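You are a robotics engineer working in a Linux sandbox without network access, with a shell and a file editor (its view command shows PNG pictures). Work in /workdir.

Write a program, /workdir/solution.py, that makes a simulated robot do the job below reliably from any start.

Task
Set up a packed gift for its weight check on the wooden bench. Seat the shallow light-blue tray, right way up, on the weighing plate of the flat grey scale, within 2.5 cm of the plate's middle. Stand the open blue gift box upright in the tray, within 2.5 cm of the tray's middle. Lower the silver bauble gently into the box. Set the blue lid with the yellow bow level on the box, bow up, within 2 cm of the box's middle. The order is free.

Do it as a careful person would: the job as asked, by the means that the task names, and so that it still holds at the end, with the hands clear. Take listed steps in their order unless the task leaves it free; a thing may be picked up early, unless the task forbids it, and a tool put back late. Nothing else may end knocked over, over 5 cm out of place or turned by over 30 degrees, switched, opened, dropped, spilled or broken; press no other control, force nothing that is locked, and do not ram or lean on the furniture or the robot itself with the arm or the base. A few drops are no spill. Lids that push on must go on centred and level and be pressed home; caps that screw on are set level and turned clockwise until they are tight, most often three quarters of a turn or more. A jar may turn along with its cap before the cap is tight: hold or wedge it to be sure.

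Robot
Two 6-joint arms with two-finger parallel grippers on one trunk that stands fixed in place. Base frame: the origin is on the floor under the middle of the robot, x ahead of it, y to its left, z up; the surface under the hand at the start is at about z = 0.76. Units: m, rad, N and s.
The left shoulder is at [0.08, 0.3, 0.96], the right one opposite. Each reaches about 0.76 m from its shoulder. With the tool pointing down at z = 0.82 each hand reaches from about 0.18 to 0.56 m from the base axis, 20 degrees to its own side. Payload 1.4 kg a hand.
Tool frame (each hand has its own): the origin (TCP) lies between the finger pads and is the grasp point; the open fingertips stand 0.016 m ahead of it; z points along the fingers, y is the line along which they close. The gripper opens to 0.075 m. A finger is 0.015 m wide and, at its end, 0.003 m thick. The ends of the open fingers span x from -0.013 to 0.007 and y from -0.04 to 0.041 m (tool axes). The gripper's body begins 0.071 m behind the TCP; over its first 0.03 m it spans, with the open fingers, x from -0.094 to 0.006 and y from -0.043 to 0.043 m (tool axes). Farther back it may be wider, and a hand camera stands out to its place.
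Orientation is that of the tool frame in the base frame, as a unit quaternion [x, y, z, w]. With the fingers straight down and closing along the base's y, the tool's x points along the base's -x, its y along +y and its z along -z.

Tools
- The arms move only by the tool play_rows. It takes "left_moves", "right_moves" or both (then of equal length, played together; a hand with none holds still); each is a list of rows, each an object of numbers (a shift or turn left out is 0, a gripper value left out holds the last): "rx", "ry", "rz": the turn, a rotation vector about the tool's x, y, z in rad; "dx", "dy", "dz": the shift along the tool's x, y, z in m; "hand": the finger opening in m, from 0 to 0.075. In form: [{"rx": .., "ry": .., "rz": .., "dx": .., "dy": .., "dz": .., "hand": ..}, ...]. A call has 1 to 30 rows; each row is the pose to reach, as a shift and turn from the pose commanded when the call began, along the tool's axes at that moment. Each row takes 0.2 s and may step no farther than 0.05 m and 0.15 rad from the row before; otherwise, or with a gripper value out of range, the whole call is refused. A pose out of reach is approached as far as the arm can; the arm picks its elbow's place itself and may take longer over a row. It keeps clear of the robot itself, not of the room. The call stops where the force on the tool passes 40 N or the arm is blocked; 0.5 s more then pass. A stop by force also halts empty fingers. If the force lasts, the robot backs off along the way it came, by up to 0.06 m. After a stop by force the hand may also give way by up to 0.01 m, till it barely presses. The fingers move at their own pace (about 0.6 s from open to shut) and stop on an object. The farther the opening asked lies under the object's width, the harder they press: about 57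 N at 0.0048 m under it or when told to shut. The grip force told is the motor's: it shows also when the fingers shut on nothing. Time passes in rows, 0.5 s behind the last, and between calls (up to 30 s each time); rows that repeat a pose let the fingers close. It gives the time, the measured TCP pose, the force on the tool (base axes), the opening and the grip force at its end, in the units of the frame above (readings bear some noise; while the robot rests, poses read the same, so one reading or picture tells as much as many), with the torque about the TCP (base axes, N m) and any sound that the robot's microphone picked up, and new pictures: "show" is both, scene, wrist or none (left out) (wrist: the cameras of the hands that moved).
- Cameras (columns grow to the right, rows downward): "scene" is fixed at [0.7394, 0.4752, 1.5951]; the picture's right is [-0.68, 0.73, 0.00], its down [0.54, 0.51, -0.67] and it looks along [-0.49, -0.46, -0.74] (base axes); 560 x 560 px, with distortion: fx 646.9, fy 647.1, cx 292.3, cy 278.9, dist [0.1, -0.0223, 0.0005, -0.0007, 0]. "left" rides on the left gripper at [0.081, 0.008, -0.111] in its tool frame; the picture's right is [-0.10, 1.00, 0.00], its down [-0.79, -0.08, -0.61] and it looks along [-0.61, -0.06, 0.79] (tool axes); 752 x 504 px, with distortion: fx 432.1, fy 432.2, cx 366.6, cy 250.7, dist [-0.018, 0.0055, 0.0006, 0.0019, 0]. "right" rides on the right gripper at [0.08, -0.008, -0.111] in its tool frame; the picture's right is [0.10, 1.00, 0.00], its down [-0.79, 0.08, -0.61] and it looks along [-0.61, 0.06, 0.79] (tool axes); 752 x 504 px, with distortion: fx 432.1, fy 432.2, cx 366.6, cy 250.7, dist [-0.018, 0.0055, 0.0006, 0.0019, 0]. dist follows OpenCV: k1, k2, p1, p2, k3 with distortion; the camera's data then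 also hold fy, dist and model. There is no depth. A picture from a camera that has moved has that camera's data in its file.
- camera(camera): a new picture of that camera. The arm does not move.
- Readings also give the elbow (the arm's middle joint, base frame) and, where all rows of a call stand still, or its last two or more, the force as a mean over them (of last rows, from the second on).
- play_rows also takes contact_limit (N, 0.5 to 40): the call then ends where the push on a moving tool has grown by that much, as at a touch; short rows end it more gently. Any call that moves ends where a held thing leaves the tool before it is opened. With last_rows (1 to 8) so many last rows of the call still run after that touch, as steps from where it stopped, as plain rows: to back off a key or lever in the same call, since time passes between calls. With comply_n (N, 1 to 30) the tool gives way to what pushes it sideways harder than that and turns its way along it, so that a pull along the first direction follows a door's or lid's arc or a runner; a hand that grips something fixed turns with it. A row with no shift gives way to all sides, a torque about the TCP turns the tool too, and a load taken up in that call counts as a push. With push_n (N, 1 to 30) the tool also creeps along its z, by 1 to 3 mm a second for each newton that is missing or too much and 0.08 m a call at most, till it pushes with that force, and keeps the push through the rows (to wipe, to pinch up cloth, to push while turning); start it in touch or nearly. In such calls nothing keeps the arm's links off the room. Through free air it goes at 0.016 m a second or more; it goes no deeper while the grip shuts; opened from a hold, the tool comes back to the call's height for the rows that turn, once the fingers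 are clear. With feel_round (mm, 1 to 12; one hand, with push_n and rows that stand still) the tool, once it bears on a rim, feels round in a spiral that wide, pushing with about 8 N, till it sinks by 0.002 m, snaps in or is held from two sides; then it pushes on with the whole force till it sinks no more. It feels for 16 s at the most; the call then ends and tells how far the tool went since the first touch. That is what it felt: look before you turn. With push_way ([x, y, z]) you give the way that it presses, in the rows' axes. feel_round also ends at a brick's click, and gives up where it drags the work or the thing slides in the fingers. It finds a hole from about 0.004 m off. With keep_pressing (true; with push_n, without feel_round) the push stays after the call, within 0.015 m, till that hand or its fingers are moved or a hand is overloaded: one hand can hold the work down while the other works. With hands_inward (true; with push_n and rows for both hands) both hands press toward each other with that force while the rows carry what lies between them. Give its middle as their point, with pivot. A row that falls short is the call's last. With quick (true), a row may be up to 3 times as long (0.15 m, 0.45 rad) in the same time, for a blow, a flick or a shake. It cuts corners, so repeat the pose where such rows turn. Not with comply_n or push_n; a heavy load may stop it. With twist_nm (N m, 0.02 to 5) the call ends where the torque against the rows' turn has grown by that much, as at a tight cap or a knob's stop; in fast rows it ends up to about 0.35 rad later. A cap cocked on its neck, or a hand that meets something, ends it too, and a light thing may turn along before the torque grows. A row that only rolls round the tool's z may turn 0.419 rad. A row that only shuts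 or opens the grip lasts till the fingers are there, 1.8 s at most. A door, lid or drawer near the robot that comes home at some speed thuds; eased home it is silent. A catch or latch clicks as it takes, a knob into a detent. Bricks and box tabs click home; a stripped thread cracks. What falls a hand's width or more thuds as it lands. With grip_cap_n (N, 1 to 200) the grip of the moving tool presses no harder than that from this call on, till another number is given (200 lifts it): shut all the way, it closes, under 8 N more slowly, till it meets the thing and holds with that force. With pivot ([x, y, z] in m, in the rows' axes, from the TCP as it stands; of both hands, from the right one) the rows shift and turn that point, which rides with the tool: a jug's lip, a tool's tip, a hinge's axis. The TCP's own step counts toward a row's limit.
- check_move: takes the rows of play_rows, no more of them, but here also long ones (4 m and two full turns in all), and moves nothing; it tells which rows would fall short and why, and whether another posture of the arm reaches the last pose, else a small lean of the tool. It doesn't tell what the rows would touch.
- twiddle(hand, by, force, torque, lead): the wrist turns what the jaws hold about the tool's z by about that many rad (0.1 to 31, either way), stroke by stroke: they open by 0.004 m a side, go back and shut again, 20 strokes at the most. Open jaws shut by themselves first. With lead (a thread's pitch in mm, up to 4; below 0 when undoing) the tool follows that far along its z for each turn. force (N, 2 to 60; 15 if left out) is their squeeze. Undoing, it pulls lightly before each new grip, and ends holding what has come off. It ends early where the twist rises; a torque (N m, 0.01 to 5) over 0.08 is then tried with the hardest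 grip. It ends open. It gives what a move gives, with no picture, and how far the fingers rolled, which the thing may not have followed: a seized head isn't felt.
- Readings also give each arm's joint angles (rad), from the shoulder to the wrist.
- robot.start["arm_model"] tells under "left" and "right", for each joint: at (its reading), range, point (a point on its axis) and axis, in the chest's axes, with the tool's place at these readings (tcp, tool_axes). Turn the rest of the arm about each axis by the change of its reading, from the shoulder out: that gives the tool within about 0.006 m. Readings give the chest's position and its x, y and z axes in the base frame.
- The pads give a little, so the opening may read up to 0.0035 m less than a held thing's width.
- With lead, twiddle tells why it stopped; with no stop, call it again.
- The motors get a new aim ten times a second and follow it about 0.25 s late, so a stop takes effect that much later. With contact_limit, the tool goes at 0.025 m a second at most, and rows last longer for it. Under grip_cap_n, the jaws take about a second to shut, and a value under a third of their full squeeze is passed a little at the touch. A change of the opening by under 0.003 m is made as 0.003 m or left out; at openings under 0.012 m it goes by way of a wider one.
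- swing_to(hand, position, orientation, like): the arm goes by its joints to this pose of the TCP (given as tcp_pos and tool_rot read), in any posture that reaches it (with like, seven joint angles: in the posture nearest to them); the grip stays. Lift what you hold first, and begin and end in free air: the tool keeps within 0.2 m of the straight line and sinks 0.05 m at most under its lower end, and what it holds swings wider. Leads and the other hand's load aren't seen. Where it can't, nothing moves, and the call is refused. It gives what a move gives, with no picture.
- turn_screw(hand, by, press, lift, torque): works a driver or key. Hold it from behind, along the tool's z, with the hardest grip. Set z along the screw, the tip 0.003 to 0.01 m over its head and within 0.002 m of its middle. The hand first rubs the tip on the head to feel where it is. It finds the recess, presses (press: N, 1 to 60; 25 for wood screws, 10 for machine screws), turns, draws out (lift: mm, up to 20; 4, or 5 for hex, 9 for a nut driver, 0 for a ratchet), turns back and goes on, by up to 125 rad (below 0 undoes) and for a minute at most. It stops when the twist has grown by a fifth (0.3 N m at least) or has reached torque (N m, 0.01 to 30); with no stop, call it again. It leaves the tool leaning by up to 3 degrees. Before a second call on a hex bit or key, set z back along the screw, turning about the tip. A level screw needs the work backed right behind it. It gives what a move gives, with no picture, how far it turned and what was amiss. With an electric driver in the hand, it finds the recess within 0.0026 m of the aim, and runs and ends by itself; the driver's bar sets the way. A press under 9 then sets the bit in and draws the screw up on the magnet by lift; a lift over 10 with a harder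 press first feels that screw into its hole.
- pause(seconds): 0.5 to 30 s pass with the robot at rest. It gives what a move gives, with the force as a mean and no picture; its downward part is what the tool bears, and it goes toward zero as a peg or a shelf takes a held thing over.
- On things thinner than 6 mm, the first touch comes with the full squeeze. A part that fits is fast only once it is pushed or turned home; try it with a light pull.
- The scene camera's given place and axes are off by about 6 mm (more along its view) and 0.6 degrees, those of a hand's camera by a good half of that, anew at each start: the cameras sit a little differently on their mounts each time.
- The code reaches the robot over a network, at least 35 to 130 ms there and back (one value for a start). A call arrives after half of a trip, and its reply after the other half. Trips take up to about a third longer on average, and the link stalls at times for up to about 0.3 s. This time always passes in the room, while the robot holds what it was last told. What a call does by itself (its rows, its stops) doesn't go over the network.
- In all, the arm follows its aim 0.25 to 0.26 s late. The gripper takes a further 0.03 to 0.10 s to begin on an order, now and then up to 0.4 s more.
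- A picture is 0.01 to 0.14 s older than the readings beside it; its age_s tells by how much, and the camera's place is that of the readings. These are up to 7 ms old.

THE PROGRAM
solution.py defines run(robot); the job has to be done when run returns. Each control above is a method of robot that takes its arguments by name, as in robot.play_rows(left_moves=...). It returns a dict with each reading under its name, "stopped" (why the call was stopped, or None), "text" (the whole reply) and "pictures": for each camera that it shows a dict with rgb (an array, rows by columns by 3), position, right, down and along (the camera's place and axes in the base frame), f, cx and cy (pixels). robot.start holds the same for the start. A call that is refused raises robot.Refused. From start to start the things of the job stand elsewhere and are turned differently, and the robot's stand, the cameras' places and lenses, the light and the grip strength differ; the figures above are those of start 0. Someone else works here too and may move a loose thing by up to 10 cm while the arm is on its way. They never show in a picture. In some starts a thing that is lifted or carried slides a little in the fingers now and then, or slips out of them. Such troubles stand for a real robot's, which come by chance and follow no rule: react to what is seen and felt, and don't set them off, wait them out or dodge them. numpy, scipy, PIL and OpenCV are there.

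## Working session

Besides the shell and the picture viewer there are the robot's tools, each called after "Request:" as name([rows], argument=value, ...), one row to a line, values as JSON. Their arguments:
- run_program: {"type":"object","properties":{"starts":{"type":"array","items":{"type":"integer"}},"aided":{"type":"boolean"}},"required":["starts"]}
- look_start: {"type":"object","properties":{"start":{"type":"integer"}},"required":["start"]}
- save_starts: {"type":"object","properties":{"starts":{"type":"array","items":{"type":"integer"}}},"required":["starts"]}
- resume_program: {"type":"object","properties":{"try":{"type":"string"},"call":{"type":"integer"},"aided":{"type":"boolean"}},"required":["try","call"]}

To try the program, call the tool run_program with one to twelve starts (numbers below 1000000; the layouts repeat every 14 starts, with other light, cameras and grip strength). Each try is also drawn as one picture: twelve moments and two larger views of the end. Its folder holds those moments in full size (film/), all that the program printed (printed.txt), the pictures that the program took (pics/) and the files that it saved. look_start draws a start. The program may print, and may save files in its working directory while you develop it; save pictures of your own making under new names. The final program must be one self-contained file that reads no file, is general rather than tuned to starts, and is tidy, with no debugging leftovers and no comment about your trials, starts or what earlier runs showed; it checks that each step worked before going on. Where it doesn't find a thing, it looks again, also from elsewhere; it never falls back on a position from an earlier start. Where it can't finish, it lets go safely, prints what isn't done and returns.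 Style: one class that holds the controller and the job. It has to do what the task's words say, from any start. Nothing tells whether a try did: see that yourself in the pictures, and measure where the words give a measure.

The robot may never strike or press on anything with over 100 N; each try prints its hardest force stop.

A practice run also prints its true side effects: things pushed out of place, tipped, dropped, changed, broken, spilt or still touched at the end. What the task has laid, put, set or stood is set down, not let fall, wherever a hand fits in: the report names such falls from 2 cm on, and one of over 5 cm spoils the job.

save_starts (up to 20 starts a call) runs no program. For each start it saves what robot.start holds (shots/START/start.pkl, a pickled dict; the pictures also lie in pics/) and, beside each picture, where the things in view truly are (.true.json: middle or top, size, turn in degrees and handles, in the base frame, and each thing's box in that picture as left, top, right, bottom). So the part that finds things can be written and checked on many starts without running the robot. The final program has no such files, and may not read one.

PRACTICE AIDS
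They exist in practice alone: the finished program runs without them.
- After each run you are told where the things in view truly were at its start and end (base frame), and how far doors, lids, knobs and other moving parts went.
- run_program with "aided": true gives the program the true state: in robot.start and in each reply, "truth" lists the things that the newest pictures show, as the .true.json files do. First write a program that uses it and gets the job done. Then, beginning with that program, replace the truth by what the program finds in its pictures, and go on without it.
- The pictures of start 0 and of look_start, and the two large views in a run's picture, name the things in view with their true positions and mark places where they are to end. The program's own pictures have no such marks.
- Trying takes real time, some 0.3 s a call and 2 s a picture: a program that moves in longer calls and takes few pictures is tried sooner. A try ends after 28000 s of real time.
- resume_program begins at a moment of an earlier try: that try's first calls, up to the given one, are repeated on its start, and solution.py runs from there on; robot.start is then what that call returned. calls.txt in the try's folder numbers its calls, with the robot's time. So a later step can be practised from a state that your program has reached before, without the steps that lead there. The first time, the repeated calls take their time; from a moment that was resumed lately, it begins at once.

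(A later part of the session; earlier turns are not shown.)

```bash
cd /workdir; cat src/c_vision.py
```

```text
# ---------------------------------------------------------------- pictures

WOOD_COLOUR = np.array([1.17, 1.0, 0.77], np.float32)
ALIKE = dict(tray=("box", "lid"), box=("tray", "lid"), lid=("box",))


def ramp(values, start, end):
    return np.clip((values - start) / (end - start), 0, 1)


def softened(picture):
    return cv2.GaussianBlur(picture["rgb"].astype(np.float32), (0, 0), 1.0) + 2


def wood_in(picture, known=None):
    """The colour of the bench's wood in a picture. Where little of it shows, its `known` colour in that camera prevails."""
    sample = softened(picture)[::4, ::4].reshape(-1, 3)
    sample = sample[sample[:, 1] > 0.45 * np.percentile(sample[:, 1], 90)]
    warmth, lime = np.log(sample[:, 0] / sample[:, 2]), np.log(sample[:, 1] ** 2 / sample[:, 0] / sample[:, 2]) / 2
    if known is None:
        return np.median(sample[np.abs(warmth - np.percentile(warmth[lime < 0.2], 90) + 0.03) < 0.09], axis=0)
    return np.median(np.vstack([sample[np.abs(warmth - np.log(known[0] / known[2])) < 0.09], np.tile(known, (150, 1))]), axis=0)


def make_view(picture, known_wood):
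    """A picture with its colours balanced on the bench's wood, and maps of what each pixel may be."""
    rgb, gain = picture["rgb"].astype(np.float32), WOOD_COLOUR / wood_in(picture, known_wood)
    red, light, blue = np.log(softened(picture) * gain).transpose(2, 0, 1)
    cool, lime = blue - red, light - (red + blue) / 2
    depth = cool - 0.5 * light
    deep = ramp(depth, 0.42, 0.58) * ramp(cool, 0.2, 0.3)
    yellow = ramp(lime, 0.17, 0.25) * ramp(cool, -0.5, -0.65)
    wood = ramp(cool, -0.22, -0.32) * (1 - yellow) * ramp(light, -1.0, -0.8)
    neutral = ramp(cool, -0.3, -0.2) * ramp(cool, 0.2, 0.12)
    lit, bluish = ramp(light, -0.7, -0.5), ramp(cool, 0.08, 0.18)
    colours = dict(blue=deep, yellow=yellow, wood=wood, bluish=bluish, pale=bluish * ramp(depth, 0.72, 0.55) * lit, grey=neutral * lit,
                   liner=neutral * ramp(light, -1.2, -0.9), shiny=neutral * ramp(light, -0.9, -0.6), dim=ramp(light, -0.05, -0.15),
                   button=neutral * ramp(light, -0.25, -0.5), green=neutral * lit * ramp(lime, 0.02, 0.06))
    return SimpleNamespace(
        mixes=[rgb * gain @ mix for mix in MIXES], colours=colours, cool=cool, covered=np.zeros_like(light), rgb=picture["rgb"],
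        size=np.array(rgb.shape[1::-1]), focal=np.array([picture["f"], picture["fy"]]),
        centre=np.array([picture["cx"], picture["cy"]]), dist=np.array(picture["dist"]))


def camera_pose(picture):
    axes = np.array([picture["right"], picture["down"], picture["along"]]).T
    return pose(picture["position"], Rotation.from_matrix(axes).as_matrix())


def project(view, points):
    """Pixels of points given in the camera's frame, and which of them are in the picture."""
    depth = points[..., 2]
    x, y = (points[..., i] / np.maximum(depth, 1e-3) for i in (0, 1))
    r2 = np.minimum(x * x + y * y, 3.0)
    k1, k2, p1, p2, k3 = view.dist
    radial = 1 + r2 * (k1 + r2 * (k2 + r2 * k3))
    u = (x * radial + 2 * p1 * x * y + p2 * (r2 + 2 * x * x)) * view.focal[0] + view.centre[0]
    v = (y * radial + p1 * (r2 + 2 * y * y) + 2 * p2 * x * y) * view.focal[1] + view.centre[1]
    seen = (depth > 0.02) & (r2 < 2.0) & (u > 5) & (v > 5) & (u < view.size[0] - 6) & (v < view.size[1] - 6)
    return np.stack([u, v], -1), seen


def cover(view, solids):
    """Marks the pixels that these convex solids (corners in the camera's frame) hide."""
    for corners in solids:
        if corners[:, 2].min() > 0.01:
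            cv2.fillConvexPoly(view.covered, cv2.convexHull(project(view, corners)[0].round().astype(np.int32)), 1.0)


def read_map(image, pixels):
    flat = np.clip(pixels, -10, 4000).reshape(-1, pixels.shape[-2], 2).astype(np.float32)
    return cv2.remap(image, flat, None, cv2.INTER_LINEAR, borderMode=cv2.BORDER_REPLICATE).reshape(pixels.shape[:-1])


def before_wood(view, points):
    """Which of these points (camera frame) have the bare bench behind them, so that nothing can be there."""
    pixels, seen = project(view, points)
    return seen & (read_map(cv2.erode(view.colours["wood"], np.ones((7, 7))), pixels[None])[0] > 0.95)


def entry_along(T, low, high, points):
    """Where the rays from the camera to these points enter a block at T, as a share of the way; inf if they miss it."""
    eye = inverse(T)[:3, 3]
    rays = points @ T[:3, :3]
    rays[np.abs(rays) < 1e-9] = 1e-9
    a, b = (low - eye) / rays, (high - eye) / rays
    enter, leave = np.minimum(a, b).max(-1), np.maximum(a, b).min(-1)
    return np.where((enter < leave) & (leave > 0), enter, np.inf)


def hidden(name, others, points, outline=False):
    """Which points of a thing the others hide; with `outline`, also those in front of a thing that is alike in colour."""
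    result = np.zeros(points.shape[:-1], bool)
    for other, T in others.items():
        low, high = bounds_of(other)
        blocks = BLOCKS[other] if (name, other) == ("bauble", "box") else [(low, high - UP * 0.002 * (other == "tray"))]
        alike = other in ALIKE.get(name, ())
        for low, high in blocks:
            result |= entry_along(T, low, high, points) < np.where(alike & np.asarray(outline), 1e9, 1.0)
    return result


def colour_match(view, name, rotations, positions, others):
    """For many poses (camera frame), how well the picture's colours fit: near 1 for a whole match, below 0 for bare bench.

    The first result is for the whole thing, the second for those parts of it that are in sight."""
    shape = SHAPES[name]
    colours, places, normals, weights = shape.spots
    if shape.radius:
        facing = -positions / np.linalg.norm(positions, axis=1, keepdims=True)
        across = np.cross(rotations[:, :, 2], facing)
        across /= np.linalg.norm(across, axis=1, keepdims=True) + 1e-9
        rotations = np.stack([across, np.cross(facing, across), facing], 2)
    points = (rotations @ places.T).transpose(0, 2, 1) + positions[:, None]
    facing = np.sum((rotations @ normals.T).transpose(0, 2, 1) * points, 2) / np.linalg.norm(points, axis=2)
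    weights = weights * np.where(colours == "beside", facing < 0, ramp(facing, -0.05, -0.3))
    pixels, seen = project(view, points)
    seen &= (read_map(view.covered, pixels) < 0.5) & ~hidden(name, others, points)
    telling = seen & ~hidden(name, others, points, True)
    wood, own = read_map(view.colours["wood"], pixels), read_map(view.colours[shape.colour], pixels)
    merit = 0.5 * wood - own
    for colour in set(colours) - {"beside"}:
        spots = colours == colour
        found, blue, pale = (read_map(view.colours[key], pixels[:, spots]) for key in (colour, "blue", "pale"))
        if colour == "pale" and "box" in others:
            shaded = np.linalg.norm(points[:, spots] - others["box"][:3, 3], axis=-1) < 0.14
            found = np.where(shaded, read_map(view.colours["bluish"], pixels[:, spots]), found)
        merit[:, spots] = found - (1 - found) * np.maximum(wood[:, spots], 0.6 * np.maximum(blue, pale))
    shown = weights * seen * ~np.isin(colours, ("beside", "yellow"))
    return (np.sum(merit * weights * telling, 1) / np.sum(weights * np.where(colours == "beside", 0.5, 1.0), 1),
            (np.sum(merit * shown, 1) + 0.4) / (np.sum(shown, 1) + 1))


def climb_colours(view, name, guess, spread, others, rounds=5, count=250):
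    """The pose near the guess (camera frame, covariance `spread`) whose colours fit best, and how well they do."""
    rng = np.random.default_rng(0)
    root = np.linalg.cholesky(spread)
    middle, width = np.zeros(6), np.eye(6) * 1.3
    for _ in range(rounds):
        draws = np.vstack([middle, middle + rng.standard_normal((count, 6)) @ width.T])
        changes = draws @ root.T
        match = colour_match(view, name, turn(changes[:, 3:]) @ guess[:3, :3], guess[:3, 3] + changes[:, :3], others)[0]
        order = np.argsort(0.003 * np.sum(draws ** 2, 1) - match)
        best = draws[order[:count // 12]]
        middle, width = best.mean(0), np.linalg.cholesky(np.cov(best.T) + 0.1 * width @ width.T)
    return nudged(guess, changes[order[0]]), match[order[0]]


def ahead_part(corners, depths):
    """The corners of that part of a convex solid whose depth is over 0."""
    ahead = depths > 0
    cuts = [a + (b - a) * near / (near - far) for a, near in zip(corners[ahead], depths[ahead])
            for b, far in zip(corners[~ahead], depths[~ahead])]
    return np.vstack([corners[ahead], *cuts])


def edge_points(view, shape, T, spacing=5.0):
    """Points along the edges of a shape at T (camera frame): place, edge direction, falling side, mix, edge number.

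    The edges of the outline have even numbers, the marks odd ones."""
    eye = inverse(T)[:3, 3]
    if shape.radius:
        radius, distance = shape.radius, np.linalg.norm(eye)
        if distance < 1.5 * radius:
            return None
        toward = eye / distance
        across = np.cross(toward, [0.3, 0.5, 0.8])
        across /= np.linalg.norm(across)
        count = int(np.clip(2 * radius / distance * view.focal[0], 36, 120))
        angles = np.arange(count)[:, None] * 2 * np.pi / count
        out = np.cos(angles) * across + np.sin(angles) * np.cross(toward, across)
        places = toward * radius ** 2 / distance + out * radius * np.sqrt(1 - (radius / distance) ** 2)
        return places, np.cross(toward, out), out, np.full(count, shape.mix), np.arange(count) * 6 // count * 2
    edges = [(*m.ends, m.falling, m.mix, 2 * i + 1) for i, m in enumerate(shape.marks)
             if m.normal @ (eye - m.ends[0]) > 0.12 * np.linalg.norm(eye - m.ends[0])]
    if len(shape.hull):
        hull = ahead_part(shape.hull, apply(T, shape.hull)[:, 2] - 0.015)
        if len(hull) < 4:
            return None
        corners = apply(T, hull)
        ring = hull[ConvexHull(corners[:, :2] / corners[:, 2:], qhull_options="QJ").vertices]
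        edges += [(a, b, a - shape.hull.mean(0), shape.mix, 2 * i) for i, (a, b) in enumerate(zip(ring, np.roll(ring, -1, 0)))
                  if min(a[2], b[2]) < shape.outlined or eye[2] - shape.height > 0.6 * np.linalg.norm(eye)]
    parts = []
    for start, end, falling, mix, number in edges:
        ends = apply(T, [start, end])
        length = np.linalg.norm(np.diff(ends[:, :2] / np.maximum(ends[:, 2:], 0.015), axis=0)) * view.focal[0]
        count = int(min((length - 3) / spacing, 60))
        if count > 0:
            share = (2.5 + (np.arange(count)[:, None] + 0.5) / count * (length - 5)) / length
            along = (end - start) / np.linalg.norm(end - start)
            parts.append((start + share * (end - start), np.tile(along, (count, 1)), np.tile(falling, (count, 1)),
                          np.full(count, mix), np.full(count, number)))
    return [np.concatenate(column) for column in zip(*parts)] if parts else None


def measure_edges(view, shape, T, unseen, reach):
    """Seeks the shape's edges within `reach` steps of where T puts them. A step is a pixel, or more close to the lens."""
    found = edge_points(view, shape, T)
    if found is None:
        return None
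    places, along, falling, mix, number = found
    pixels, seen = project(view, apply(T, places))
    tangent = project(view, apply(T, places + 1e-4 * along))[0] - pixels
    tangent /= np.linalg.norm(tangent, axis=1, keepdims=True) + 1e-12
    normal = tangent[:, ::-1] * [1, -1]
    normal *= np.sign(np.sum(normal * (project(view, apply(T, places + 1e-3 * falling))[0] - pixels), 1))[:, None]
    keep = seen & ~unseen(T, places, number % 2 == 0)
    if keep.sum() < 6:
        return None
    places, pixels, tangent, normal, mix, number = (a[keep] for a in (places, pixels, tangent, normal, mix, number))
    normal *= np.clip(0.14 / apply(T, places)[:, 2:], 1, 3)
    steps = np.arange(-int(reach) - 4, int(reach) + 4.01, 0.5)
    lines = pixels[:, None] + steps[:, None] * normal[:, None]

    def fall_of(m, rows):
        profile = sum(read_map(view.mixes[m], lines[rows] + s * tangent[rows, None]) for s in (-1.5, 0, 1.5)) / 3
        return -np.gradient(cv2.GaussianBlur(profile, (9, 1), 1.4), 0.5, axis=1)

    fall = np.zeros(lines.shape[:2])
    for m in np.unique(mix):
        rows = mix == m
        fall[rows] = np.hypot(fall_of(COOL_MIX, rows), fall_of(DARK_MIX, rows)) if m == ANY_MIX else fall_of(m, rows)
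    fall /= LEAST_FALL[mix, None]
    blocked = cv2.dilate(read_map(view.covered, lines), np.ones((1, 9))) > 0.5
    peak = (fall > 1) & (fall >= np.roll(fall, 1, 1)) & (fall > np.roll(fall, -1, 1)) & (np.abs(steps) <= reach) & ~blocked
    # At an edge of a blue thing the hue has to change too, not the shade alone. The tray's has a bluish inner side,
    # unlike that of the grey scale under it.
    deeper, inner, outer = (np.roll(read_map(view.cool, lines), shift, 1) for shift in (8, 5, -5))
    peak[mix <= COOL_MIX] &= (inner - outer > 0.12)[mix <= COOL_MIX]
    peak[mix == COOL_MIX] &= (np.maximum(deeper, inner) > 0.06)[mix == COOL_MIX]
    merit = peak * np.sqrt(np.maximum(fall, 0)) * np.exp(-0.5 * (steps / reach) ** 2)
    best = np.clip(merit.argmax(1), 1, len(steps) - 2)
    before, at, after = (fall[np.arange(len(best)), best + i] for i in (-1, 0, 1))
    hit = merit.max(1) > 0
    offset = np.where(hit, steps[best] + 0.25 * (before - after) / np.minimum(before - 2 * at + after, -1e-6), 0)
    free = hit | ~blocked[:, len(steps) // 2]
    return SimpleNamespace(places=places[free], normal=normal[free], number=number[free], hit=hit[free],
                           target=(pixels + offset[:, None] * normal)[free], total=len(keep))


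def edge_errors(view, edges, T):
    """How many steps the found edges lie from the shape's at T, and how a nudge of T moves the shape's."""
    points = apply(T, edges.places)
    per_pixel = edges.normal / np.sum(edges.normal ** 2, 1, keepdims=True)
    error = np.sum((edges.target - project(view, points)[0]) * per_pixel, 1)
    pull = per_pixel * view.focal / points[:, 2:]
    pull = np.c_[pull, -np.sum(pull * points[:, :2], 1) / points[:, 2]]
    return error, np.c_[pull, np.cross(points - T[:3, 3], pull)]


def weighed(edges, weight, error, slope):
    """Errors and slopes scaled to unit noise, allowing for a blur that swells or shrinks the whole outline."""
    root = np.sqrt(weight)
    rows, swell = root[:, None] * np.c_[error, slope], 0.5 * root * (edges.number % 2 == 0)
    size = swell @ swell + 1e-9
    rows -= np.outer(swell, swell @ rows) * (1 - (1 + size) ** -0.5) / size
    return rows[:, 0], rows[:, 1:]


def fit_edges(view, shape, start, guess, spread, unseen, reaches):
    """Refines a pose (camera frame) on the picture's edges, held toward the guess, whose covariance is `spread`."""
    T, stiffness = start, np.linalg.inv(spread)
    for reach in reaches:
        edges = measure_edges(view, shape, T, unseen, reach)
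        if edges is None or edges.hit.sum() < 6:
            return None
        # Points on one edge err together, so a long edge counts as a few points only.
        trust = edges.hit / (0.5 ** 2 + 0.25 ** 2 * np.bincount(edges.number, edges.hit)[edges.number])
        for tolerance in np.maximum(reach * np.array([1.0, 0.5, 0.3, 0.2]), 1.0):
            error, slope = edge_errors(view, edges, T)
            weight = trust / (1 + (error / tolerance) ** 2) ** 2
            error, slope = weighed(edges, weight, error, slope)
            T = nudged(T, np.linalg.solve(slope.T @ slope + stiffness, slope.T @ error + stiffness @ difference(guess, T)))
    error, slope = edge_errors(view, edges, T)
    good = edges.hit & (np.abs(error) < 1.5)
    error, slope = weighed(edges, weight, error, slope)
    return SimpleNamespace(pose=T, slope=slope, error=error, edges=edges, good=good)


def fit_thing(view, name, start, guess, spread, others, reach=10):
    """An edge fit of a thing, with the count of edge points for it and against it."""
    def unseen(T, places, outline):
        points = apply(T, places)
        ribbon = outline & (np.abs(places[:, 0]) < 0.011) & (shape.colour == "blue")
        return hidden(name, others, points, outline) | ribbon | (entry_along(T, *BOW, points) < 1) & (name == "lid")

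    shape = SHAPES[name]
    fit = fit_edges(view, shape, start, guess, spread, unseen, np.geomspace(reach, 3, 2 + int(np.log2(reach / 2))))
    if fit is None:
        return None
    edges = fit.edges
    pixels = project(view, apply(fit.pose, edges.places))[0]
    missed = ~fit.good & (edges.number % 2 == 0)
    # Near their foot the glossy blue walls mirror the bench, and an edge may not show.
    faint = missed & (edges.places[:, 2] < 1e-4) & (shape.colour == "blue")
    wrong = (read_map(view.colours["wood"], pixels - 3.5 * edges.normal) > 0.5) & ~faint
    if shape.colour in ("blue", "pale"):
        wrong |= read_map(view.colours[shape.colour.replace("pale", "bluish")], pixels + 3.5 * edges.normal) > 0.5
    fit.count, fit.against = int(fit.good.sum()), int(np.sum(missed & wrong)) // (3 if shape.radius else 1)
    fit.share = fit.count / (len(fit.good) - 0.6 * faint.sum())
    fit.match, fit.hue = np.ravel(colour_match(view, name, fit.pose[None, :3, :3], fit.pose[None, :3, 3], others))
    fit.convincing = (fit.count >= 20 and fit.share > 0.5 and fit.against < 3 + 0.12 * fit.count
                      and fit.hue > (-0.3 if shape.radius or fit.count * fit.share ** 4 > 80 else 0.25))
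    fit.strong = fit.convincing and fit.count * fit.share ** 2 + 30 * fit.match > (35 if shape.radius else 45)
    if shape.radius:
        # Unlike a white patch on the bench, a mirror ball has dim parts inside its outline. In the box, the outline will do.
        dim = read_map(view.colours["dim"], pixels - 3.5 * edges.normal).mean() > 0.15
        boxed = "box" in others and np.abs(apply(inverse(others["box"]), fit.pose[:3, 3]) - SEATS[name]).max() < 0.04
        fit.strong = fit.convincing and fit.share > 0.68 and (fit.strong and dim or boxed and fit.count > 30)
    return fit


def convincing(fit):
    return fit is not None and fit.convincing


def merit_of(fit):
    """How much a fit speaks for a thing being there, or against it."""
    if fit is None:
        return 0.0
    if not convincing(fit):
        return min(0.0, 100 * fit.match) - 1e-3 * fit.against
    return fit.count * fit.share - 2 * fit.against + 50 * fit.match


def seek_thing(view, name, camera, places, spread, others):
    """The upright poses, at the best of many places (base frame), that the picture bears out for a thing."""
    shape = SHAPES[name]
    back = inverse(camera)
    pixels, seen = project(view, apply(back, places + UP * shape.height * (not shape.radius)))
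    likely = view.colours["liner" if name == "box" else shape.colour] + (name == "lid") * view.colours["yellow"]
    places = places[seen & (read_map(cv2.blur(likely, (15, 15)), pixels[None])[0] > 0.25)] if seen.any() else places[:0]
    if not len(places):
        return []
    yaws = np.arange(0, max(shape.symmetry, 0.1), np.pi / 12)
    match = np.array([colour_match(view, name, np.tile(back[:3, :3] @ turn(UP * yaw), (len(places), 1, 1)),
                                   apply(back, places), others)[0] for yaw in yaws])
    found = []
    for _ in range(3):
        i, j = np.unravel_index(match.argmax(), match.shape)
        if match[i, j] < 0.2:
            break
        guess = back @ flat_pose(*places[j], yaws[i])
        start, _ = climb_colours(view, name, guess, spread(places[j]), others)
        fit = fit_thing(view, name, start, guess, spread(places[j]), others)
        if convincing(fit) and fit.strong and fit.match > 0.35:
            found.append(flat_pose(*(camera @ fit.pose)[:2, 3], places[j, 2], yaw_of(camera @ fit.pose)))
        near = np.linalg.norm(places - places[j], axis=1) < 0.6 * shape.half.min()
        match[np.ix_(np.abs(wrapped(yaws - yaws[i], max(shape.symmetry, 0.1))) < 0.7, near)] = -1
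    return found
```

```bash
cd /workdir; cat src/d_core.py
```

```text
# ---------------------------------------------------------------- the controller and the job

# Standard deviations (m, rad) of what the readings and the cameras' data may be off by.
ARM_ERRORS = np.r_[[0.03] * 6, np.repeat([0.008, 0.04, 0.004, 0.02], 3)]
ARM_PLAY = np.repeat([0.0012, 0.006], 3)
SCENE_ERRORS, MOUNT_ERRORS = np.repeat([0.007, 0.011], 3), np.array([0.003, 0.003, 0.004, 0.006, 0.006, 0.006])
FIT_ERRORS = np.repeat([0.0003, 0.002], 3)
STANDING = np.array([0.02, 0.02, 0.0004, 0.002, 0.002, 0.2])

SHAKEN, LOOSE, ASTRAY = np.repeat([0.001, 0.012], 3), np.repeat([0.004, 0.05], 3), np.repeat([0.014, 0.16], 3)
PUSHED = dict(tray=(0.005, 0.005, 0.0005, 0.004, 0.004, 0.035), box=(0.003, 0.002, 0.001, 0.008, 0.008, 0.015))

SEARCH_ORDER = ("scale", "box", "tray", "lid", "bauble")
LOOKOUTS = ((0.62, 0.16), (0.55, -0.2), (0.4, 0.3), (0.36, -0.02), (0.62, -0.02), (0.35, -0.3))
OVER_BENCH = cuboid(np.arange(0.45, 0.8, 0.015), np.arange(-0.5, 0.5, 0.015), [BENCH_Z + 0.05])
PARK_REACH, PARK_HEIGHT, BACK, ROUNDS = 0.27, BENCH_Z + 0.22, 0.04, 20

# From this cost of its best plan on, a thing is first moved to a handier place.
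AWKWARD = dict(tray=3.2, box=3.2, lid=3.2, bauble=np.inf)

# How far the hand may miss its goal, along and about the base's axes.
ROUGH, FINE = np.array([0.002, 0.002, 0.003, 0.05, 0.05, 0.02]), np.array([0.0014, 0.0014, 0.0018, 0.03, 0.03, 0.014])
ON_CAP = np.array([0.002, 0.002, 0.0008, 0.07, 0.07, 0.07])


def fellow(hand):
    return HANDS[hand == "left"]


def easing(steps):
    """The shares of a move at its rows, slow toward the end, for a move that is so many full steps long."""
    count = 4 + int(2 * steps)
    share = np.linspace(0, 1, count + 1)[[0, *range(count + 1)], None]
    return share ** 2 * (6 - 8 * share + 3 * share ** 2)


def learn_drag(arm, ways, lag, travel):
    """A Kalman update of each joint's sag and friction from how far it stayed behind its aim."""
    arm.drag_spread[:, 0, 0] += JOINT_FRICTION ** 2 * (0.005 + 0.5 * min(travel, 0.5))
    slope = np.c_[np.ones(6), ways] * (np.abs(ways) > 0.99)[:, None]
    shared = np.einsum("jab,jb->ja", arm.drag_spread, slope)
    gain = shared / (np.sum(slope * shared, 1) + JOINT_JERK ** 2)[:, None]
    arm.drag += gain * (lag - np.sum(slope * arm.drag, 1))[:, None]
    arm.drag = np.clip(arm.drag, np.outer(JOINT_FRICTION, [-2.5, 0.3]), np.outer(JOINT_FRICTION, [2.5, 2]))
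    arm.drag_spread -= gain[:, :, None] * shared[:, None, :]


def small_step(error, slope):
    """A step of the joints that mends an error with as little of their sticking and jumping as can be; None if it is not small."""
    slopes = slope * np.array(list(product((0, 1), repeat=6)))[:, None]
    steps = np.linalg.pinv(slopes) @ error
    left = np.linalg.norm(error - steps @ slope.T, axis=1)
    cost = np.where((left < 0.75) & (np.abs(steps).max(1) < 0.06), left ** 2 + np.sum((slopes * JOINT_JUMP) ** 2, (1, 2)), np.inf)
    return steps[cost.argmin()] if np.isfinite(cost.min()) else None


def crowding(clearance):
    """A cost that grows as a hand comes near to things, and is infinite where it would touch them."""
    return np.where(clearance > 0.004, 2 * ramp(clearance, 0.025, 0.004) ** 2, np.inf)


class Trouble(Exception):
    """A step did not work out and has to be taken again."""


class GiftJob:
    """Keeps one joint estimate of the arms' errors, the cameras and the things, and does the job with it."""

    def __init__(self, robot):
        self.robot, self.readings, self.views = robot, dict(robot.start), {}
        start = robot.start
        self.chest = pose(start["chest position"], np.transpose(start["chest axes"]))
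        sizes = dict(left=24, right=24, scene=6, left_camera=6, right_camera=6, **dict.fromkeys(SHAPES, 6))
        self.slots = {name: slice(end - size, end) for (name, size), end in zip(sizes.items(), np.cumsum(list(sizes.values())))}
        self.spread = np.zeros((sum(sizes.values()),) * 2)
        self.frames, self.arms, self.vouched, self.handled, self.placed = {}, {}, set(), set(), set()
        self.hold, self.put_aside_at, self.attempts, self.free = None, None, [], np.zeros(len(OVER_BENCH), bool)
        self.wood = {camera: wood_in(picture) for camera, picture in start["pictures"].items()}
        self.assume("scene", camera_pose(start["pictures"]["scene"]), SCENE_ERRORS)
        for hand in HANDS:
            arm = self.arms[hand] = make_arm(start["arm_model"][hand], self.chest)
            self.note_readings(hand)
            arm.aim, arm.mount = arm.read, inverse(arm.read) @ camera_pose(start["pictures"][hand])
            arm.errors, arm.mounted = np.zeros(24), False
            arm.drag, arm.drag_spread = np.c_[np.zeros(6), JOINT_FRICTION], np.eye(2) * (JOINT_FRICTION[:, None, None] * [1, 0.3]) ** 2
            self.spread[self.slots[hand], self.slots[hand]] = np.diag(np.r_[ARM_ERRORS, ARM_PLAY] ** 2)
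            self.assume(hand + "_camera", arm.mount, MOUNT_ERRORS, hand)

    # ------------------------------------------------------------ the estimate

    def assume(self, name, T, deviations, parent=None):
        """Begins the estimate of a frame anew, at T in its parent's frame."""
        slot = self.slots[name]
        self.frames[name] = SimpleNamespace(pose=T, parent=parent)
        self.spread[slot], self.spread[:, slot] = 0, 0
        self.loosen(name, deviations)

    def loosen(self, name, deviations):
        """Allows for a thing having moved; a ball's turning is not followed."""
        slot = self.slots[name]
        self.spread[slot, slot] += np.diag(np.square(deviations) * np.repeat([1, 1e-6 if name == "bauble" else 1], 3))

    def allow_for_push(self):
        """Allows for the tray and the box having slid in their places."""
        for name, deviations in PUSHED.items():
            if self.frames[name].parent == BASES[name]:
                self.loosen(name, deviations)
                self.seat(name)

    def attach(self, name, parent):
        """From now on a thing rides with this hand or thing, or with none."""
        T, slope = self.relation(parent, name)
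        change = np.eye(len(self.spread))
        change[self.slots[name]] = slope
        self.spread = change @ self.spread @ change.T
        self.frames[name] = SimpleNamespace(pose=T, parent=parent)

    def frame(self, name):
        """Where a hand, camera or thing truly is, and how that depends on the estimate's unknowns."""
        slope = np.zeros((6, len(self.spread)))
        if name is None:
            return np.eye(4), slope
        if name in HANDS:
            arm = self.arms[name]
            offsets, bend, shift, play = arm.errors.reshape(4, 6)
            T, jacobian, _ = arm_chain(arm, arm.joints + offsets)
            slope[:, self.slots[name]] = np.hstack([jacobian, in_axes_of(T), np.eye(6), np.eye(6)])
            return nudged(T @ nudged(np.eye(4), bend), shift + play), slope
        own = self.frames[name]
        parent, slope = self.frame(own.parent)
        T = parent @ own.pose
        slope = lever(T[:3, 3] - parent[:3, 3]) @ slope
        slope[:, self.slots[name]] += in_axes_of(parent)
        return T, slope

    def where(self, name):
        return self.frame(name)[0]

    def relation(self, base, name):
        """The pose of one frame in another, and how that depends on the estimate's unknowns."""
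        (B, base_slope), (T, slope) = self.frame(base), self.frame(name)
        return inverse(B) @ T, in_axes_of(B).T @ (slope - lever(T[:3, 3] - B[:3, 3]) @ base_slope)

    def doubt(self, base, name):
        """The standard deviation of one frame's place in another, along the worst direction."""
        slope = self.relation(base, name)[1][:3]
        return np.sqrt(np.linalg.eigvalsh(slope @ self.spread @ slope.T)[-1])

    def things(self, *but):
        return {name: self.where(name) for name in SHAPES if name in self.frames and name not in but}

    def held_by(self, hand):
        return next((name for name in self.things() if self.frames[name].parent == hand), None)

    def innovation(self, camera, name, fit):
        """What a fit adds to the estimate: its error, that error's slope in the unknowns, its noise and its weight."""
        basis, sharpness = np.linalg.qr(fit.slope)
        guess, slope = self.relation(camera, name)
        slope, noise = sharpness @ slope, np.eye(6) + sharpness @ np.diag(FIT_ERRORS ** 2) @ sharpness.T
        error = basis.T @ fit.error - sharpness @ difference(guess, fit.pose)
        return error, slope, noise, np.linalg.inv(slope @ self.spread @ slope.T + noise)

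    def absorb(self, camera, name, fit):
        """An iterated Kalman update with an edge fit."""
        total = np.zeros(len(self.spread))
        for _ in range(3):
            error, slope, noise, weight = self.innovation(camera, name, fit)
            gain = self.spread @ slope.T @ weight
            step = gain @ (error + slope @ total) - total
            total += step
            for other, frame in self.frames.items():
                frame.pose = nudged(frame.pose, step[self.slots[other]])
            for hand, arm in self.arms.items():
                arm.errors += step[self.slots[hand]]
        keep = np.eye(len(total)) - gain @ slope
        self.spread = keep @ self.spread @ keep.T + gain @ noise @ gain.T

    def seat(self, name):
        """Takes in that a thing sits in its place, which leaves it little play."""
        yaw = yaw_of(self.relation(BASES[name], name)[0])
        square = flat_pose(*SEATS[name], yaw - wrapped(yaw, np.pi / 2))
        self.absorb(BASES[name], name, SimpleNamespace(pose=square, error=np.zeros(6), slope=np.diag(np.reciprocal(PLAY[name]))))

    def age_play(self, hand, way):
        """The play in an arm's joints is forgotten as the hand travels."""
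        kept, play = np.exp(-way / 0.08), slice(self.slots[hand].stop - 6, self.slots[hand].stop)
        self.arms[hand].errors[-6:] *= kept
        self.spread[play] *= kept
        self.spread[:, play] *= kept
        self.spread[play, play] += np.diag(ARM_PLAY ** 2) * (1 - kept ** 2)

    # ------------------------------------------------------------ looking

    def look(self, *cameras):
        for camera in cameras:
            self.take(camera, self.robot.camera(camera=camera)["pictures"][camera])

    def take(self, camera, picture):
        """Makes a picture the camera's current view and refines the estimate with all that it shows."""
        view = self.views[camera] = make_view(picture, self.wood[camera])
        view.camera, view.seen = camera + "_camera" * (camera in HANDS), {}
        if camera in HANDS:
            self.note_creep(camera, camera_pose(picture) @ inverse(self.arms[camera].mount))
        if camera in HANDS and not self.arms[camera].mounted and self.gap(camera) > 0.072:
            guess, slope = self.relation(view.camera, camera)
            fit = fit_edges(view, finger_shape(OPEN), guess, guess, slope @ self.spread @ slope.T,
                            lambda T, places, outline: np.zeros_like(outline), (30, 20, 12, 6, 3))
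            if fit is not None and fit.good.sum() > 0.8 * fit.edges.total:
                self.absorb(view.camera, camera, fit)
                self.arms[camera].mounted = True
        for hand in HANDS:
            T, _ = self.relation(view.camera, hand)
            solids = gripper_solids(self.gap(hand))
            if hand != camera:
                solids += WRIST_SOLIDS + [apply(inverse(self.where(hand)), link) for link in arm_links(self.arms[hand])]
            cover(view, [apply(T, solid) for solid in solids])
        self.track([view], self.things())
        self.free |= before_wood(view, apply(inverse(self.where(view.camera)), OVER_BENCH))

    def others_in(self, view, name):
        back = inverse(self.where(view.camera))
        return {other: back @ T for other, T in self.things(name).items()}

    def best_fit(self, view, name):
        """The best edge fit of a thing about where it is taken to be."""
        guess, slope = self.relation(view.camera, name)
        if not project(view, apply(guess, SHAPES[name].spots[1]))[1].any():
            return None
        spread, others = 2 * slope @ self.spread @ slope.T + np.diag(2 * FIT_ERRORS) ** 2, self.others_in(view, name)
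        fit = fit_thing(view, name, guess, guess, spread, others, 6)
        if convincing(fit) and fit.share > 0.85:
            return fit
        nearest = max(np.linalg.norm(guess[:3, 3]) - SHAPES[name].half.min(), 0.06)
        reach = np.clip(3 * np.sqrt(np.diag(spread) @ np.repeat([1, 0.005], 3) / 3) / nearest * view.focal[0], 8, 50)
        start, _ = climb_colours(view, name, guess, spread, others)
        return max(fit, fit_thing(view, name, guess, guess, spread, others, reach),
                   fit_thing(view, name, start, guess, spread, others, max(8, reach / 2)), key=merit_of)

    def track(self, views, names):
        """Takes in the fits of these things, the best first. A weak fit counts only where it was to be expected."""
        pairs = [(view, name) for view in views for name in names if name not in view.seen]
        merits = [merit_of(self.best_fit(view, name)) for view, name in pairs] if len(pairs) > 1 else [0] * len(pairs)
        for view, name in (pairs[i] for i in np.argsort(merits)[::-1]):
            fit = self.best_fit(view, name)
            if not convincing(fit):
                continue
            error, _, _, weight = self.innovation(view.camera, name, fit)
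            fit.surprise = error @ weight @ error
            if fit.strong and fit.surprise > 30:
                self.loosen(name, LOOSE)
            if fit.strong or fit.surprise < 20 and self.doubt(view.camera, name) < 0.007:
                self.absorb(view.camera, name, fit)
                view.seen[name] = fit
                if fit.strong and view.camera != "scene":
                    self.vouched.add(name)

    def seen(self, name):
        return any(name in view.seen for view in self.views.values())

    def is_sunk(self, name):
        """Whether the estimate has a thing reach down into the bench."""
        return depth_among({}, apply(self.where(name), thing_points(name))) > 0.012

    def remember(self):
        return deepcopy((self.frames, self.arms, self.spread, self.vouched))

    def forget_since(self, memory, name):
        """Goes back to a remembered estimate, as if the current views had not shown this thing."""
        self.frames, self.arms, self.spread, self.vouched = deepcopy(memory)
        for view in self.views.values():
            view.seen.pop(name, None)

    def seek_near(self, name):
        """Seeks a thing in the current views about where it was, at any lean; says whether it was found."""
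        memory = self.remember()
        for deviations in (LOOSE, ASTRAY):
            self.loosen(name, deviations)
            self.track(self.views.values(), [name])
            if self.seen(name) and not self.is_sunk(name):
                return True
            self.forget_since(memory, name)
        return False

    def sightings(self, name):
        """The upright poses, anywhere within reach, at which the current views seem to show a thing."""
        radius = SHAPES[name].radius
        step = 0.01 if radius else 0.02
        places = np.array([(x, y, BENCH_Z) for x in np.arange(0.14, 0.88, step) for y in np.arange(-0.6, 0.6, step)])
        places = places[np.min([np.linalg.norm(places - arm.points[0], axis=1) for arm in self.arms.values()], axis=0) < 0.78]
        places[:, 2] = floor_at(name, self.things(name), places) + radius
        found = []
        for view in self.views.values():
            camera, slope = self.frame(view.camera)

            def spread_at(place):
                moved, back = lever(place - camera[:3, 3]) @ slope, in_axes_of(camera).T
                return back @ (np.diag(0.6 * STANDING) ** 2 + moved @ self.spread @ moved.T) @ back.T

            found += seek_thing(view, name, camera, places, spread_at, self.others_in(view, name))
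        return found

    def seek(self, name):
        """Seeks a thing in the current views, upright anywhere or at any lean near where it was; says whether it was found."""
        guesses = [(T, STANDING) for T in self.sightings(name)] + [(T, ASTRAY) for other, T in self.things().items() if other == name]
        memory = self.remember()

        def suppose(T, deviations):
            self.forget_since(memory, name)
            self.assume(name, T, deviations)
            self.vouched.discard(name)
            self.track(self.views.values(), [name])
            merit = sum(merit_of(view.seen.get(name) or self.best_fit(view, name)) for view in self.views.values())
            return merit if self.seen(name) and not self.is_sunk(name) else 0

        merits = [suppose(*guess) for guess in guesses]
        if max(merits, default=0) > (45 if SHAPES[name].radius else 60):
            suppose(*guesses[np.argmax(merits)])
        else:
            self.forget_since(memory, name)
        return self.seen(name)

    # ------------------------------------------------------------ moving

    def note_readings(self, hand):
        """Takes in the joint angles, sharpened by the reading of the tool's pose."""
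        arm, joints = self.arms[hand], np.array(self.readings[hand + "_joint angles"])[DRIVEN]
        arm.read = pose(self.readings[hand + "_tcp_pos"], Rotation.from_quat(self.readings[hand + "_tool_rot"]).as_matrix())
        T, jacobian, _ = arm_chain(arm, joints)
        weight = np.repeat([8.0, 1.0], 3)
        arm.joints = joints + np.linalg.lstsq(np.vstack([jacobian * weight[:, None], np.eye(6)]),
                                              np.r_[difference(arm.read, T) * weight, np.zeros(6)], rcond=None)[0]

    def note_creep(self, hand, read):
        """Takes in a later reading of the pose of a tool at rest."""
        arm = self.arms[hand]
        arm.joints = arm.joints + np.linalg.lstsq(arm_chain(arm, arm.joints)[1], difference(read, arm.read), rcond=0.01)[0]
        arm.read = read

    def gap(self, hand):
        return self.readings[hand + "_finger_gap"]

    def play(self, hand, aims, gap=None, **options):
        """Plays one call of rows and takes in its readings."""
        arm, before = self.arms[hand], self.arms[hand].read
        steps = difference(inverse(arm.aim) @ aims, np.eye(4))
        rows = [dict(zip(("dx", "dy", "dz", "rx", "ry", "rz"), step.tolist())) for step in steps]
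        if gap is not None:
            rows = [dict(row, hand=float(each)) for row, each in zip(rows, np.resize(gap, len(rows)))]
        self.readings = self.robot.play_rows(**{hand + "_moves": rows}, **options)
        for each in HANDS:
            self.note_readings(each)
        self.age_play(hand, apart(before, arm.read))
        self.views.clear()
        arm.aim = aims[-1]
        if self.readings["stopped"] or "out of reach" in self.readings["text"] or apart(arm.aim, arm.read) > 0.04:
            arm.aim = arm.read
            arm.drag_spread[:, 0, 0] += JOINT_FRICTION ** 2
            raise Trouble(f"the {hand} arm did not finish its move ({self.readings['stopped'] or 'it fell short'})")

    def joints_for(self, hand, goals, start=None):
        """The joint readings at which the fingers truly are at these poses, and how far each falls short."""
        arm = self.arms[hand]
        offsets, bend, shift, play = arm.errors.reshape(4, 6)
        joints, short = arm_solve(arm, nudged(goals, -shift - play) @ inverse(nudged(np.eye(4), bend)),
                                  arm.joints + offsets if start is None else start)
        return joints - offsets, short

    def glide(self, hand, goal, pace=0.03, free=True):
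        self.sweep(hand, between(self.where(hand), goal), pace, free=free)

    def sweep(self, hand, way, pace=0.03, gap=None, free=True):
        """Moves the fingers along a row of poses; `free` says that they meet nothing on the way."""
        joints, moves = self.joints_for(hand, way)[0], difference(way[1:], way[:-1])
        steps = np.max([np.linalg.norm(moves[:, :3], axis=1) / pace, np.linalg.norm(moves[:, 3:], axis=1) / 0.1,
                        np.abs(np.diff(joints, axis=0)).max(1) / min(5 * pace, 0.12)], axis=0)
        steps = np.r_[0, np.cumsum(steps)]
        self.follow(hand, np.hstack([np.interp(easing(steps[-1]) * steps[-1], steps, joint) for joint in joints.T]), gap, free)

    def follow(self, hand, path, gap=None, free=True):
        """Takes the joints along a path. Each is led by its sag and by the friction against its motion."""
        arm, first = self.arms[hand], self.arms[hand].joints
        scale = burden(arm, arm_chain(arm, path)[0])
        sag, friction = arm.drag.T
        ways = [np.clip(((arm_solve(arm, arm.aim, first)[0] - first) / scale[0] - sag) / friction, -1, 1)]
        for step in np.diff(path, axis=0):
            ways.append(np.clip(ways[-1] + step / 0.0004, -1, 1))
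        ways = np.array([(ways[0] + ways[3]) / 2] + ways[3:] + 2 * ways[-1:]) * (np.ptp(path, axis=0) > 1e-6)
        led = path + scale * (sag + ways * friction)
        for aims in np.array_split(arm_chain(arm, led)[0], -(-len(led) // 30)):
            self.play(hand, aims, gap)
        if free:
            learn_drag(arm, ways[-1], (led[-1] - arm.joints) / scale[-1], np.abs(arm.joints - first).max())

    def miss(self, hand, goal, tolerance, point=np.zeros(3)):
        """By how many tolerances a point that rides with the hand misses its goal, and how the joints change that."""
        arm, T = self.arms[hand], self.where(hand)
        slope = lever(T[:3, :3] @ point) @ arm_chain(arm, arm.joints)[1]
        return difference(goal @ pose(point), T @ pose(point)) / tolerance, slope / tolerance[:, None]

    def is_at(self, *target, leeway=1.6):
        return np.linalg.norm(self.miss(*target)[0]) < leeway

    def settle(self, hand, goal, tolerance, point=np.zeros(3)):
        """Brings a point that rides with the hand to its goal."""
        for _ in range(7):
            error, slope = self.miss(hand, goal, tolerance, point)
            if np.linalg.norm(error) < 1:
                break
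            step = small_step(error, slope)
            if step is None:
                self.glide(hand, goal, 0.012)
            else:
                self.follow(hand, self.arms[hand].joints + step * easing(np.abs(step).max() / 0.02))

    def creep(self, hand, goal, tolerance):
        """Settles with fluttering fingers. These shake the joints loose, so that the hand stays put when they close."""
        arm, gaps = self.arms[hand], self.gap(hand) + np.array([0.01, 0])
        if apart(goal, self.where(hand)) > 0.012:
            self.glide(hand, shifted(goal, UP * 0.005), 0.012)
        aim, there = arm.aim, False
        for _ in range(10):
            self.play(hand, np.tile(aim, (4, 1, 1)), gaps)
            error, slope = self.miss(hand, goal, tolerance)
            stayed, there = there, np.linalg.norm(error) < 1 + 0.3 * there
            if there and stayed:
                break
            if not there:
                step = small_step(error, slope)
                step = np.linalg.solve(slope, error) if step is None else step
                aim = arm_chain(arm, arm_solve(arm, aim, arm.joints)[0] + step)[0]

    def set_fingers(self, hand, gap, rows=2, **options):
        self.play(hand, np.tile(self.arms[hand].aim, (rows, 1, 1)), gap, **options)
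```

```bash
cd /workdir; cat src/e_plan.py
```

```text
    # ------------------------------------------------------------ planning

    def strain(self, hand, goals):
        """A cost for each pose that grows as a joint nears its end, and is infinite out of reach."""
        arm = self.arms[hand]
        joints, short = self.joints_for(hand, goals, arm.at)
        margin = np.minimum(joints - np.maximum(arm.limits[0], [-9, -9, 0.45, -9, 0.25, -9]), arm.limits[1] - joints).min(-1)
        return np.where((short < 5e-4) & (margin > 0.06), 0.06 / np.clip(margin, 0.06, 0.6) - 0.1, np.inf)

    def clearance(self, points, things, hand=None):
        """The least distance of each set of points from these things, and from the hand's fellow and the robot's chest."""
        distances = [distance_to(name, T, points) for name, T in things.items()]
        if hand:
            other = self.arms[fellow(hand)]
            forearm = np.linspace(*arm_chain(other, other.joints)[2][2:4], 6)
            distances += [distance_to("hand", self.where(fellow(hand)), points) - 0.04, distance_to("chest", self.chest, points) - 0.024]
            distances += [np.linalg.norm(points - place, axis=-1) - 0.085 for place in forearm]
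        return np.min(distances + [np.full(points.shape[:-1], 1.0)], axis=(0, -1))

    def cost_along(self, hand, tools, things, gap):
        """The cost of each row of tool poses: of the worst strain in it, and of the least room among these things."""
        cost = np.zeros(len(tools))
        for column in tools.swapaxes(0, 1):
            open_ = np.isfinite(cost)
            if open_.any():
                cost[open_] = np.maximum(cost[open_], self.strain(hand, column[open_]))
        points, open_ = hand_points(gap), np.isfinite(cost)
        placed = apply_each(tools[open_].reshape(-1, 4, 4), points)
        room = np.minimum(self.clearance(placed, things, hand), placed[:, points[:, 2] < -0.03, 2].min(1) - BENCH_Z)
        cost[open_] += crowding(room.reshape(-1, tools.shape[1]).min(1))
        return 2 * cost

    def nearness_to_others(self, tools):
        """A cost for each pose that grows as the hand comes near to things that are not part of the job."""
        unknown = OVER_BENCH[~self.free]
        unknown = unknown[self.clearance(unknown[:, None], self.things()) > 0.06]
        distances = KDTree(unknown[:, :2]).query(apply_each(tools, np.vstack(gripper_solids(OPEN) + WRIST_SOLIDS))[..., :2])[0]
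        return 10 * ramp(distances.min(1), 0.12, 0) ** 3

    def seat_offset(self, name):
        """How far off the middle of its base a thing is set: the tray allows for the lid pushing it on, and the box
        leaves the hand room to take the bauble."""
        if name == "box":
            aside = self.relation("tray", "bauble")[0][0, 3]
            return np.array([-0.011 * np.sign(aside) * ramp(abs(aside), 0.16, 0.145), 0])
        return np.array([0, -0.005 * (name == "tray")])

    def choose_way(self, name, hand, hold, grips, costs):
        """The best of these grips (with their costs so far) and the best way to bring a thing onto its base with it."""
        base = self.where(BASES[name])
        homeward = apply(inverse(base), self.arms[hand].points[0])[:2]
        if name == "bauble":
            ways = ways_down(grips[0], homeward)
        else:
            ways = ways_in(name, self.seat_offset(name), yaw_of(inverse(base) @ self.where(name)), homeward)
        stages = np.array([[*way.poses[:-3:-1], way.poses[0], nudged(way.poses[1], difference(*way.poses[:2]) / 2)] for way in ways])
        tools = base @ stages[:, None] @ grips[None, :, None]
        things = self.things(name, *[BASES[name]] * (name != "bauble"))
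        total = self.cost_along(hand, tools.reshape(-1, *tools.shape[2:]), things, hold.widths[1]).reshape(len(ways), -1)
        total += costs + np.array([[way.cost] for way in ways])
        i, j = np.unravel_index(total.argmin(), total.shape)
        return SimpleNamespace(cost=total[i, j], hand=hand, hold=hold, grip=grips[j], way=ways[i])

    def grip_costs(self, name, T, hand, hold):
        """What each grip of a hold costs on a thing that stands at T. Grips like those that were tried before cost more."""
        tools = T @ hold.poses
        raised = shifted(tools, UP * hold.rise)
        costs = self.cost_along(hand, np.stack([tools, raised, raised @ pose((0, 0, -BACK))], 1), self.things(name), hold.opening)
        costs += hold.costs + (name == "bauble") * self.nearness_to_others(tools)
        return costs + sum(0.3 + 0.7 * ramp(apart(hold.poses, grip), 0.06, 0) for *tried, grip in self.attempts if tried == [name, hand])

    def choose_grip(self, name, T):
        """The best hand, grip and way for bringing a thing from T to its place. A delicate hold needs a thing to stand as it stood."""
        plans = [SimpleNamespace(cost=np.inf)]
        for hand, hold in product(HANDS, HOLDS[name]):
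            if hold.delicate and name in self.handled:
                continue
            costs = self.grip_costs(name, T, hand, hold)
            chosen = np.argsort(costs)[:min(np.isfinite(costs).sum(), 1 if name == "bauble" else len(costs))]
            if len(chosen):
                plans.append(self.choose_way(name, hand, hold, hold.poses[chosen], costs[chosen]))
        return min(plans, key=lambda plan: plan.cost)

    def free_places(self, name):
        """Other poses for a thing, on the bare bench before the robot; the nearest first."""
        T = self.where(name)
        places = np.array([flat_pose(x, y, BENCH_Z + SHAPES[name].radius, quarter * np.pi / 2)
                           for x, y, quarter in product((0.32, 0.36, 0.4), np.arange(-0.28, 0.29, 0.04), range(4))])
        points = apply_each(places, thing_points(name))
        bare = distance_to(name, T, points) < 0.03
        for view in self.views.values():
            bare |= before_wood(view, apply(inverse(self.where(view.camera)), points))
        places = places[(bare.mean(1) > 0.8) & (self.clearance(points, self.things(name)) > 0.02) & (apart(places, T) > 0.03)]
        return places[np.argsort(apart(places, T, 0.04))]

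    def bulk(self, hand, gap=0.0):
        """Points (tool frame) that fill a hand and what it holds."""
        points, load = hand_points(max(gap, self.gap(hand))), self.held_by(hand)
        return np.vstack([points, apply(self.frames[load].pose, thing_points(load))]) if load else points

    def depth(self, hand):
        """How deep a hand or its load reaches in among the things under it; below 0 where it is over them."""
        return depth_among(self.things(self.held_by(hand)), apply(self.where(hand), self.bulk(hand)))

    def withdraw(self, hand):
        """Lifts a hand out from among things; where it cannot reach straight up, it leans back as it rises."""
        T, rise = self.where(hand), self.depth(hand) + 0.014
        if rise > 0.006:
            outward = (T[:3, 3] - self.arms[hand].points[0]) * [1, 1, 0]
            outward /= np.linalg.norm(outward)
            goals = nudged(T, np.array([np.r_[UP * rise - outward * back, np.cross(outward, UP) * lean]
                                        for back, lean in ((0, 0), (0, 0.08), (0, 0.16), (0.01, 0.16), (0.03, 0.16))]))
            self.glide(hand, goals[np.argmin(np.minimum(self.strain(hand, goals), 9) + 0.5 * np.arange(len(goals)))], 0.015)

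    def route(self, hand, goal, gap):
        """The lowest clear way to a pose: it runs sideways near the robot and reaches out along x."""
        start, points, things = self.where(hand), self.bulk(hand, gap), self.things(self.held_by(hand))

        def room_along(way):
            placed = apply_each(way, points)
            return np.minimum(self.clearance(placed, things, hand), placed[..., 2].min(1) - BENCH_Z + 0.006)

        near, far = sorted((start, goal), key=lambda T: T[0, 3])
        halfway = nudged(start, difference(goal, start) / 2)
        corner = np.array([max(near[0, 3], PARK_REACH), far[1, 3], halfway[2, 3]]) - halfway[:3, 3]
        for bend in (1.0, 0.6, 0.0) if np.linalg.norm(corner) > 0.06 else (0.0,):
            middle = shifted(halfway, bend * corner)
            way = np.vstack([[start], between(start, middle), between(middle, goal)[1:], [goal]])
            wanted = np.min([room_along(way[[end]]) - 0.003 + 0.1 * apart(way, way[end]) for end in (0, -1)], axis=0)
            while way[:, 2, 3].max() < BENCH_Z + 0.36:
                blocked = room_along(way)[1:-1] < np.minimum(wanted, 0.018)[1:-1]
                if not blocked.any():
                    if np.isfinite(self.strain(hand, way[apart(way, start) > 0.02])).all():
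                        return way
                    break
                way[:, 2, 3] = taut(way[:, 2, 3] + np.pad(0.007 * (np.convolve(blocked, np.ones(3))[1:-1] > 0), 1))
        raise Trouble(f"the {hand} hand has no clear way")

    def travel(self, hand, goal, gap=None):
        self.withdraw(hand)
        if apart(goal, self.where(hand)) > 0.025:
            self.sweep(hand, self.route(hand, goal, gap or 0.0), gap=gap)
        elif gap and abs(gap - self.gap(hand)) > 0.003:
            self.set_fingers(hand, gap)

    def watch(self, hand, target):
        """Brings a free hand to where its camera has a good, slanting view of a point."""
        arm, mount = self.arms[hand], self.frames[hand + "_camera"].pose
        ahead = target - arm.points[0]
        sight = mount[:3, :3] @ [0, -0.27, 0.96]
        poses, costs = [], []
        for swing in np.radians([-30, -15, 0, 15, 30]):
            for tilt in np.radians([5, 15, 25, 35, 45]):
                for distance in (0.3, 0.34, 0.38, 0.43, 0.5):
                    axes = hand_axes(np.arctan2(ahead[1], ahead[0]) + swing, tilt)
                    poses.append(pose(target - axes @ (mount[:3, 3] + distance * sight), axes))
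                    costs.append(4 * distance + abs(tilt - 0.35) + 0.6 * abs(swing))
        poses = np.array(poses)
        clear = self.clearance(apply_each(poses, hand_points(OPEN)), self.things(), hand)
        costs = costs + self.strain(hand, poses) + crowding(clear / 2.5)
        if not np.isfinite(costs.min()):
            raise Trouble(f"the {hand} hand has no place to watch from")
        self.travel(hand, poses[costs.argmin()], OPEN)

    def park(self, hand):
        side = 1 if hand == "left" else -1
        self.travel(hand, pose((PARK_REACH, 0.27 * side, PARK_HEIGHT), hand_axes(-0.3 * side, 0.26)), OPEN)
```

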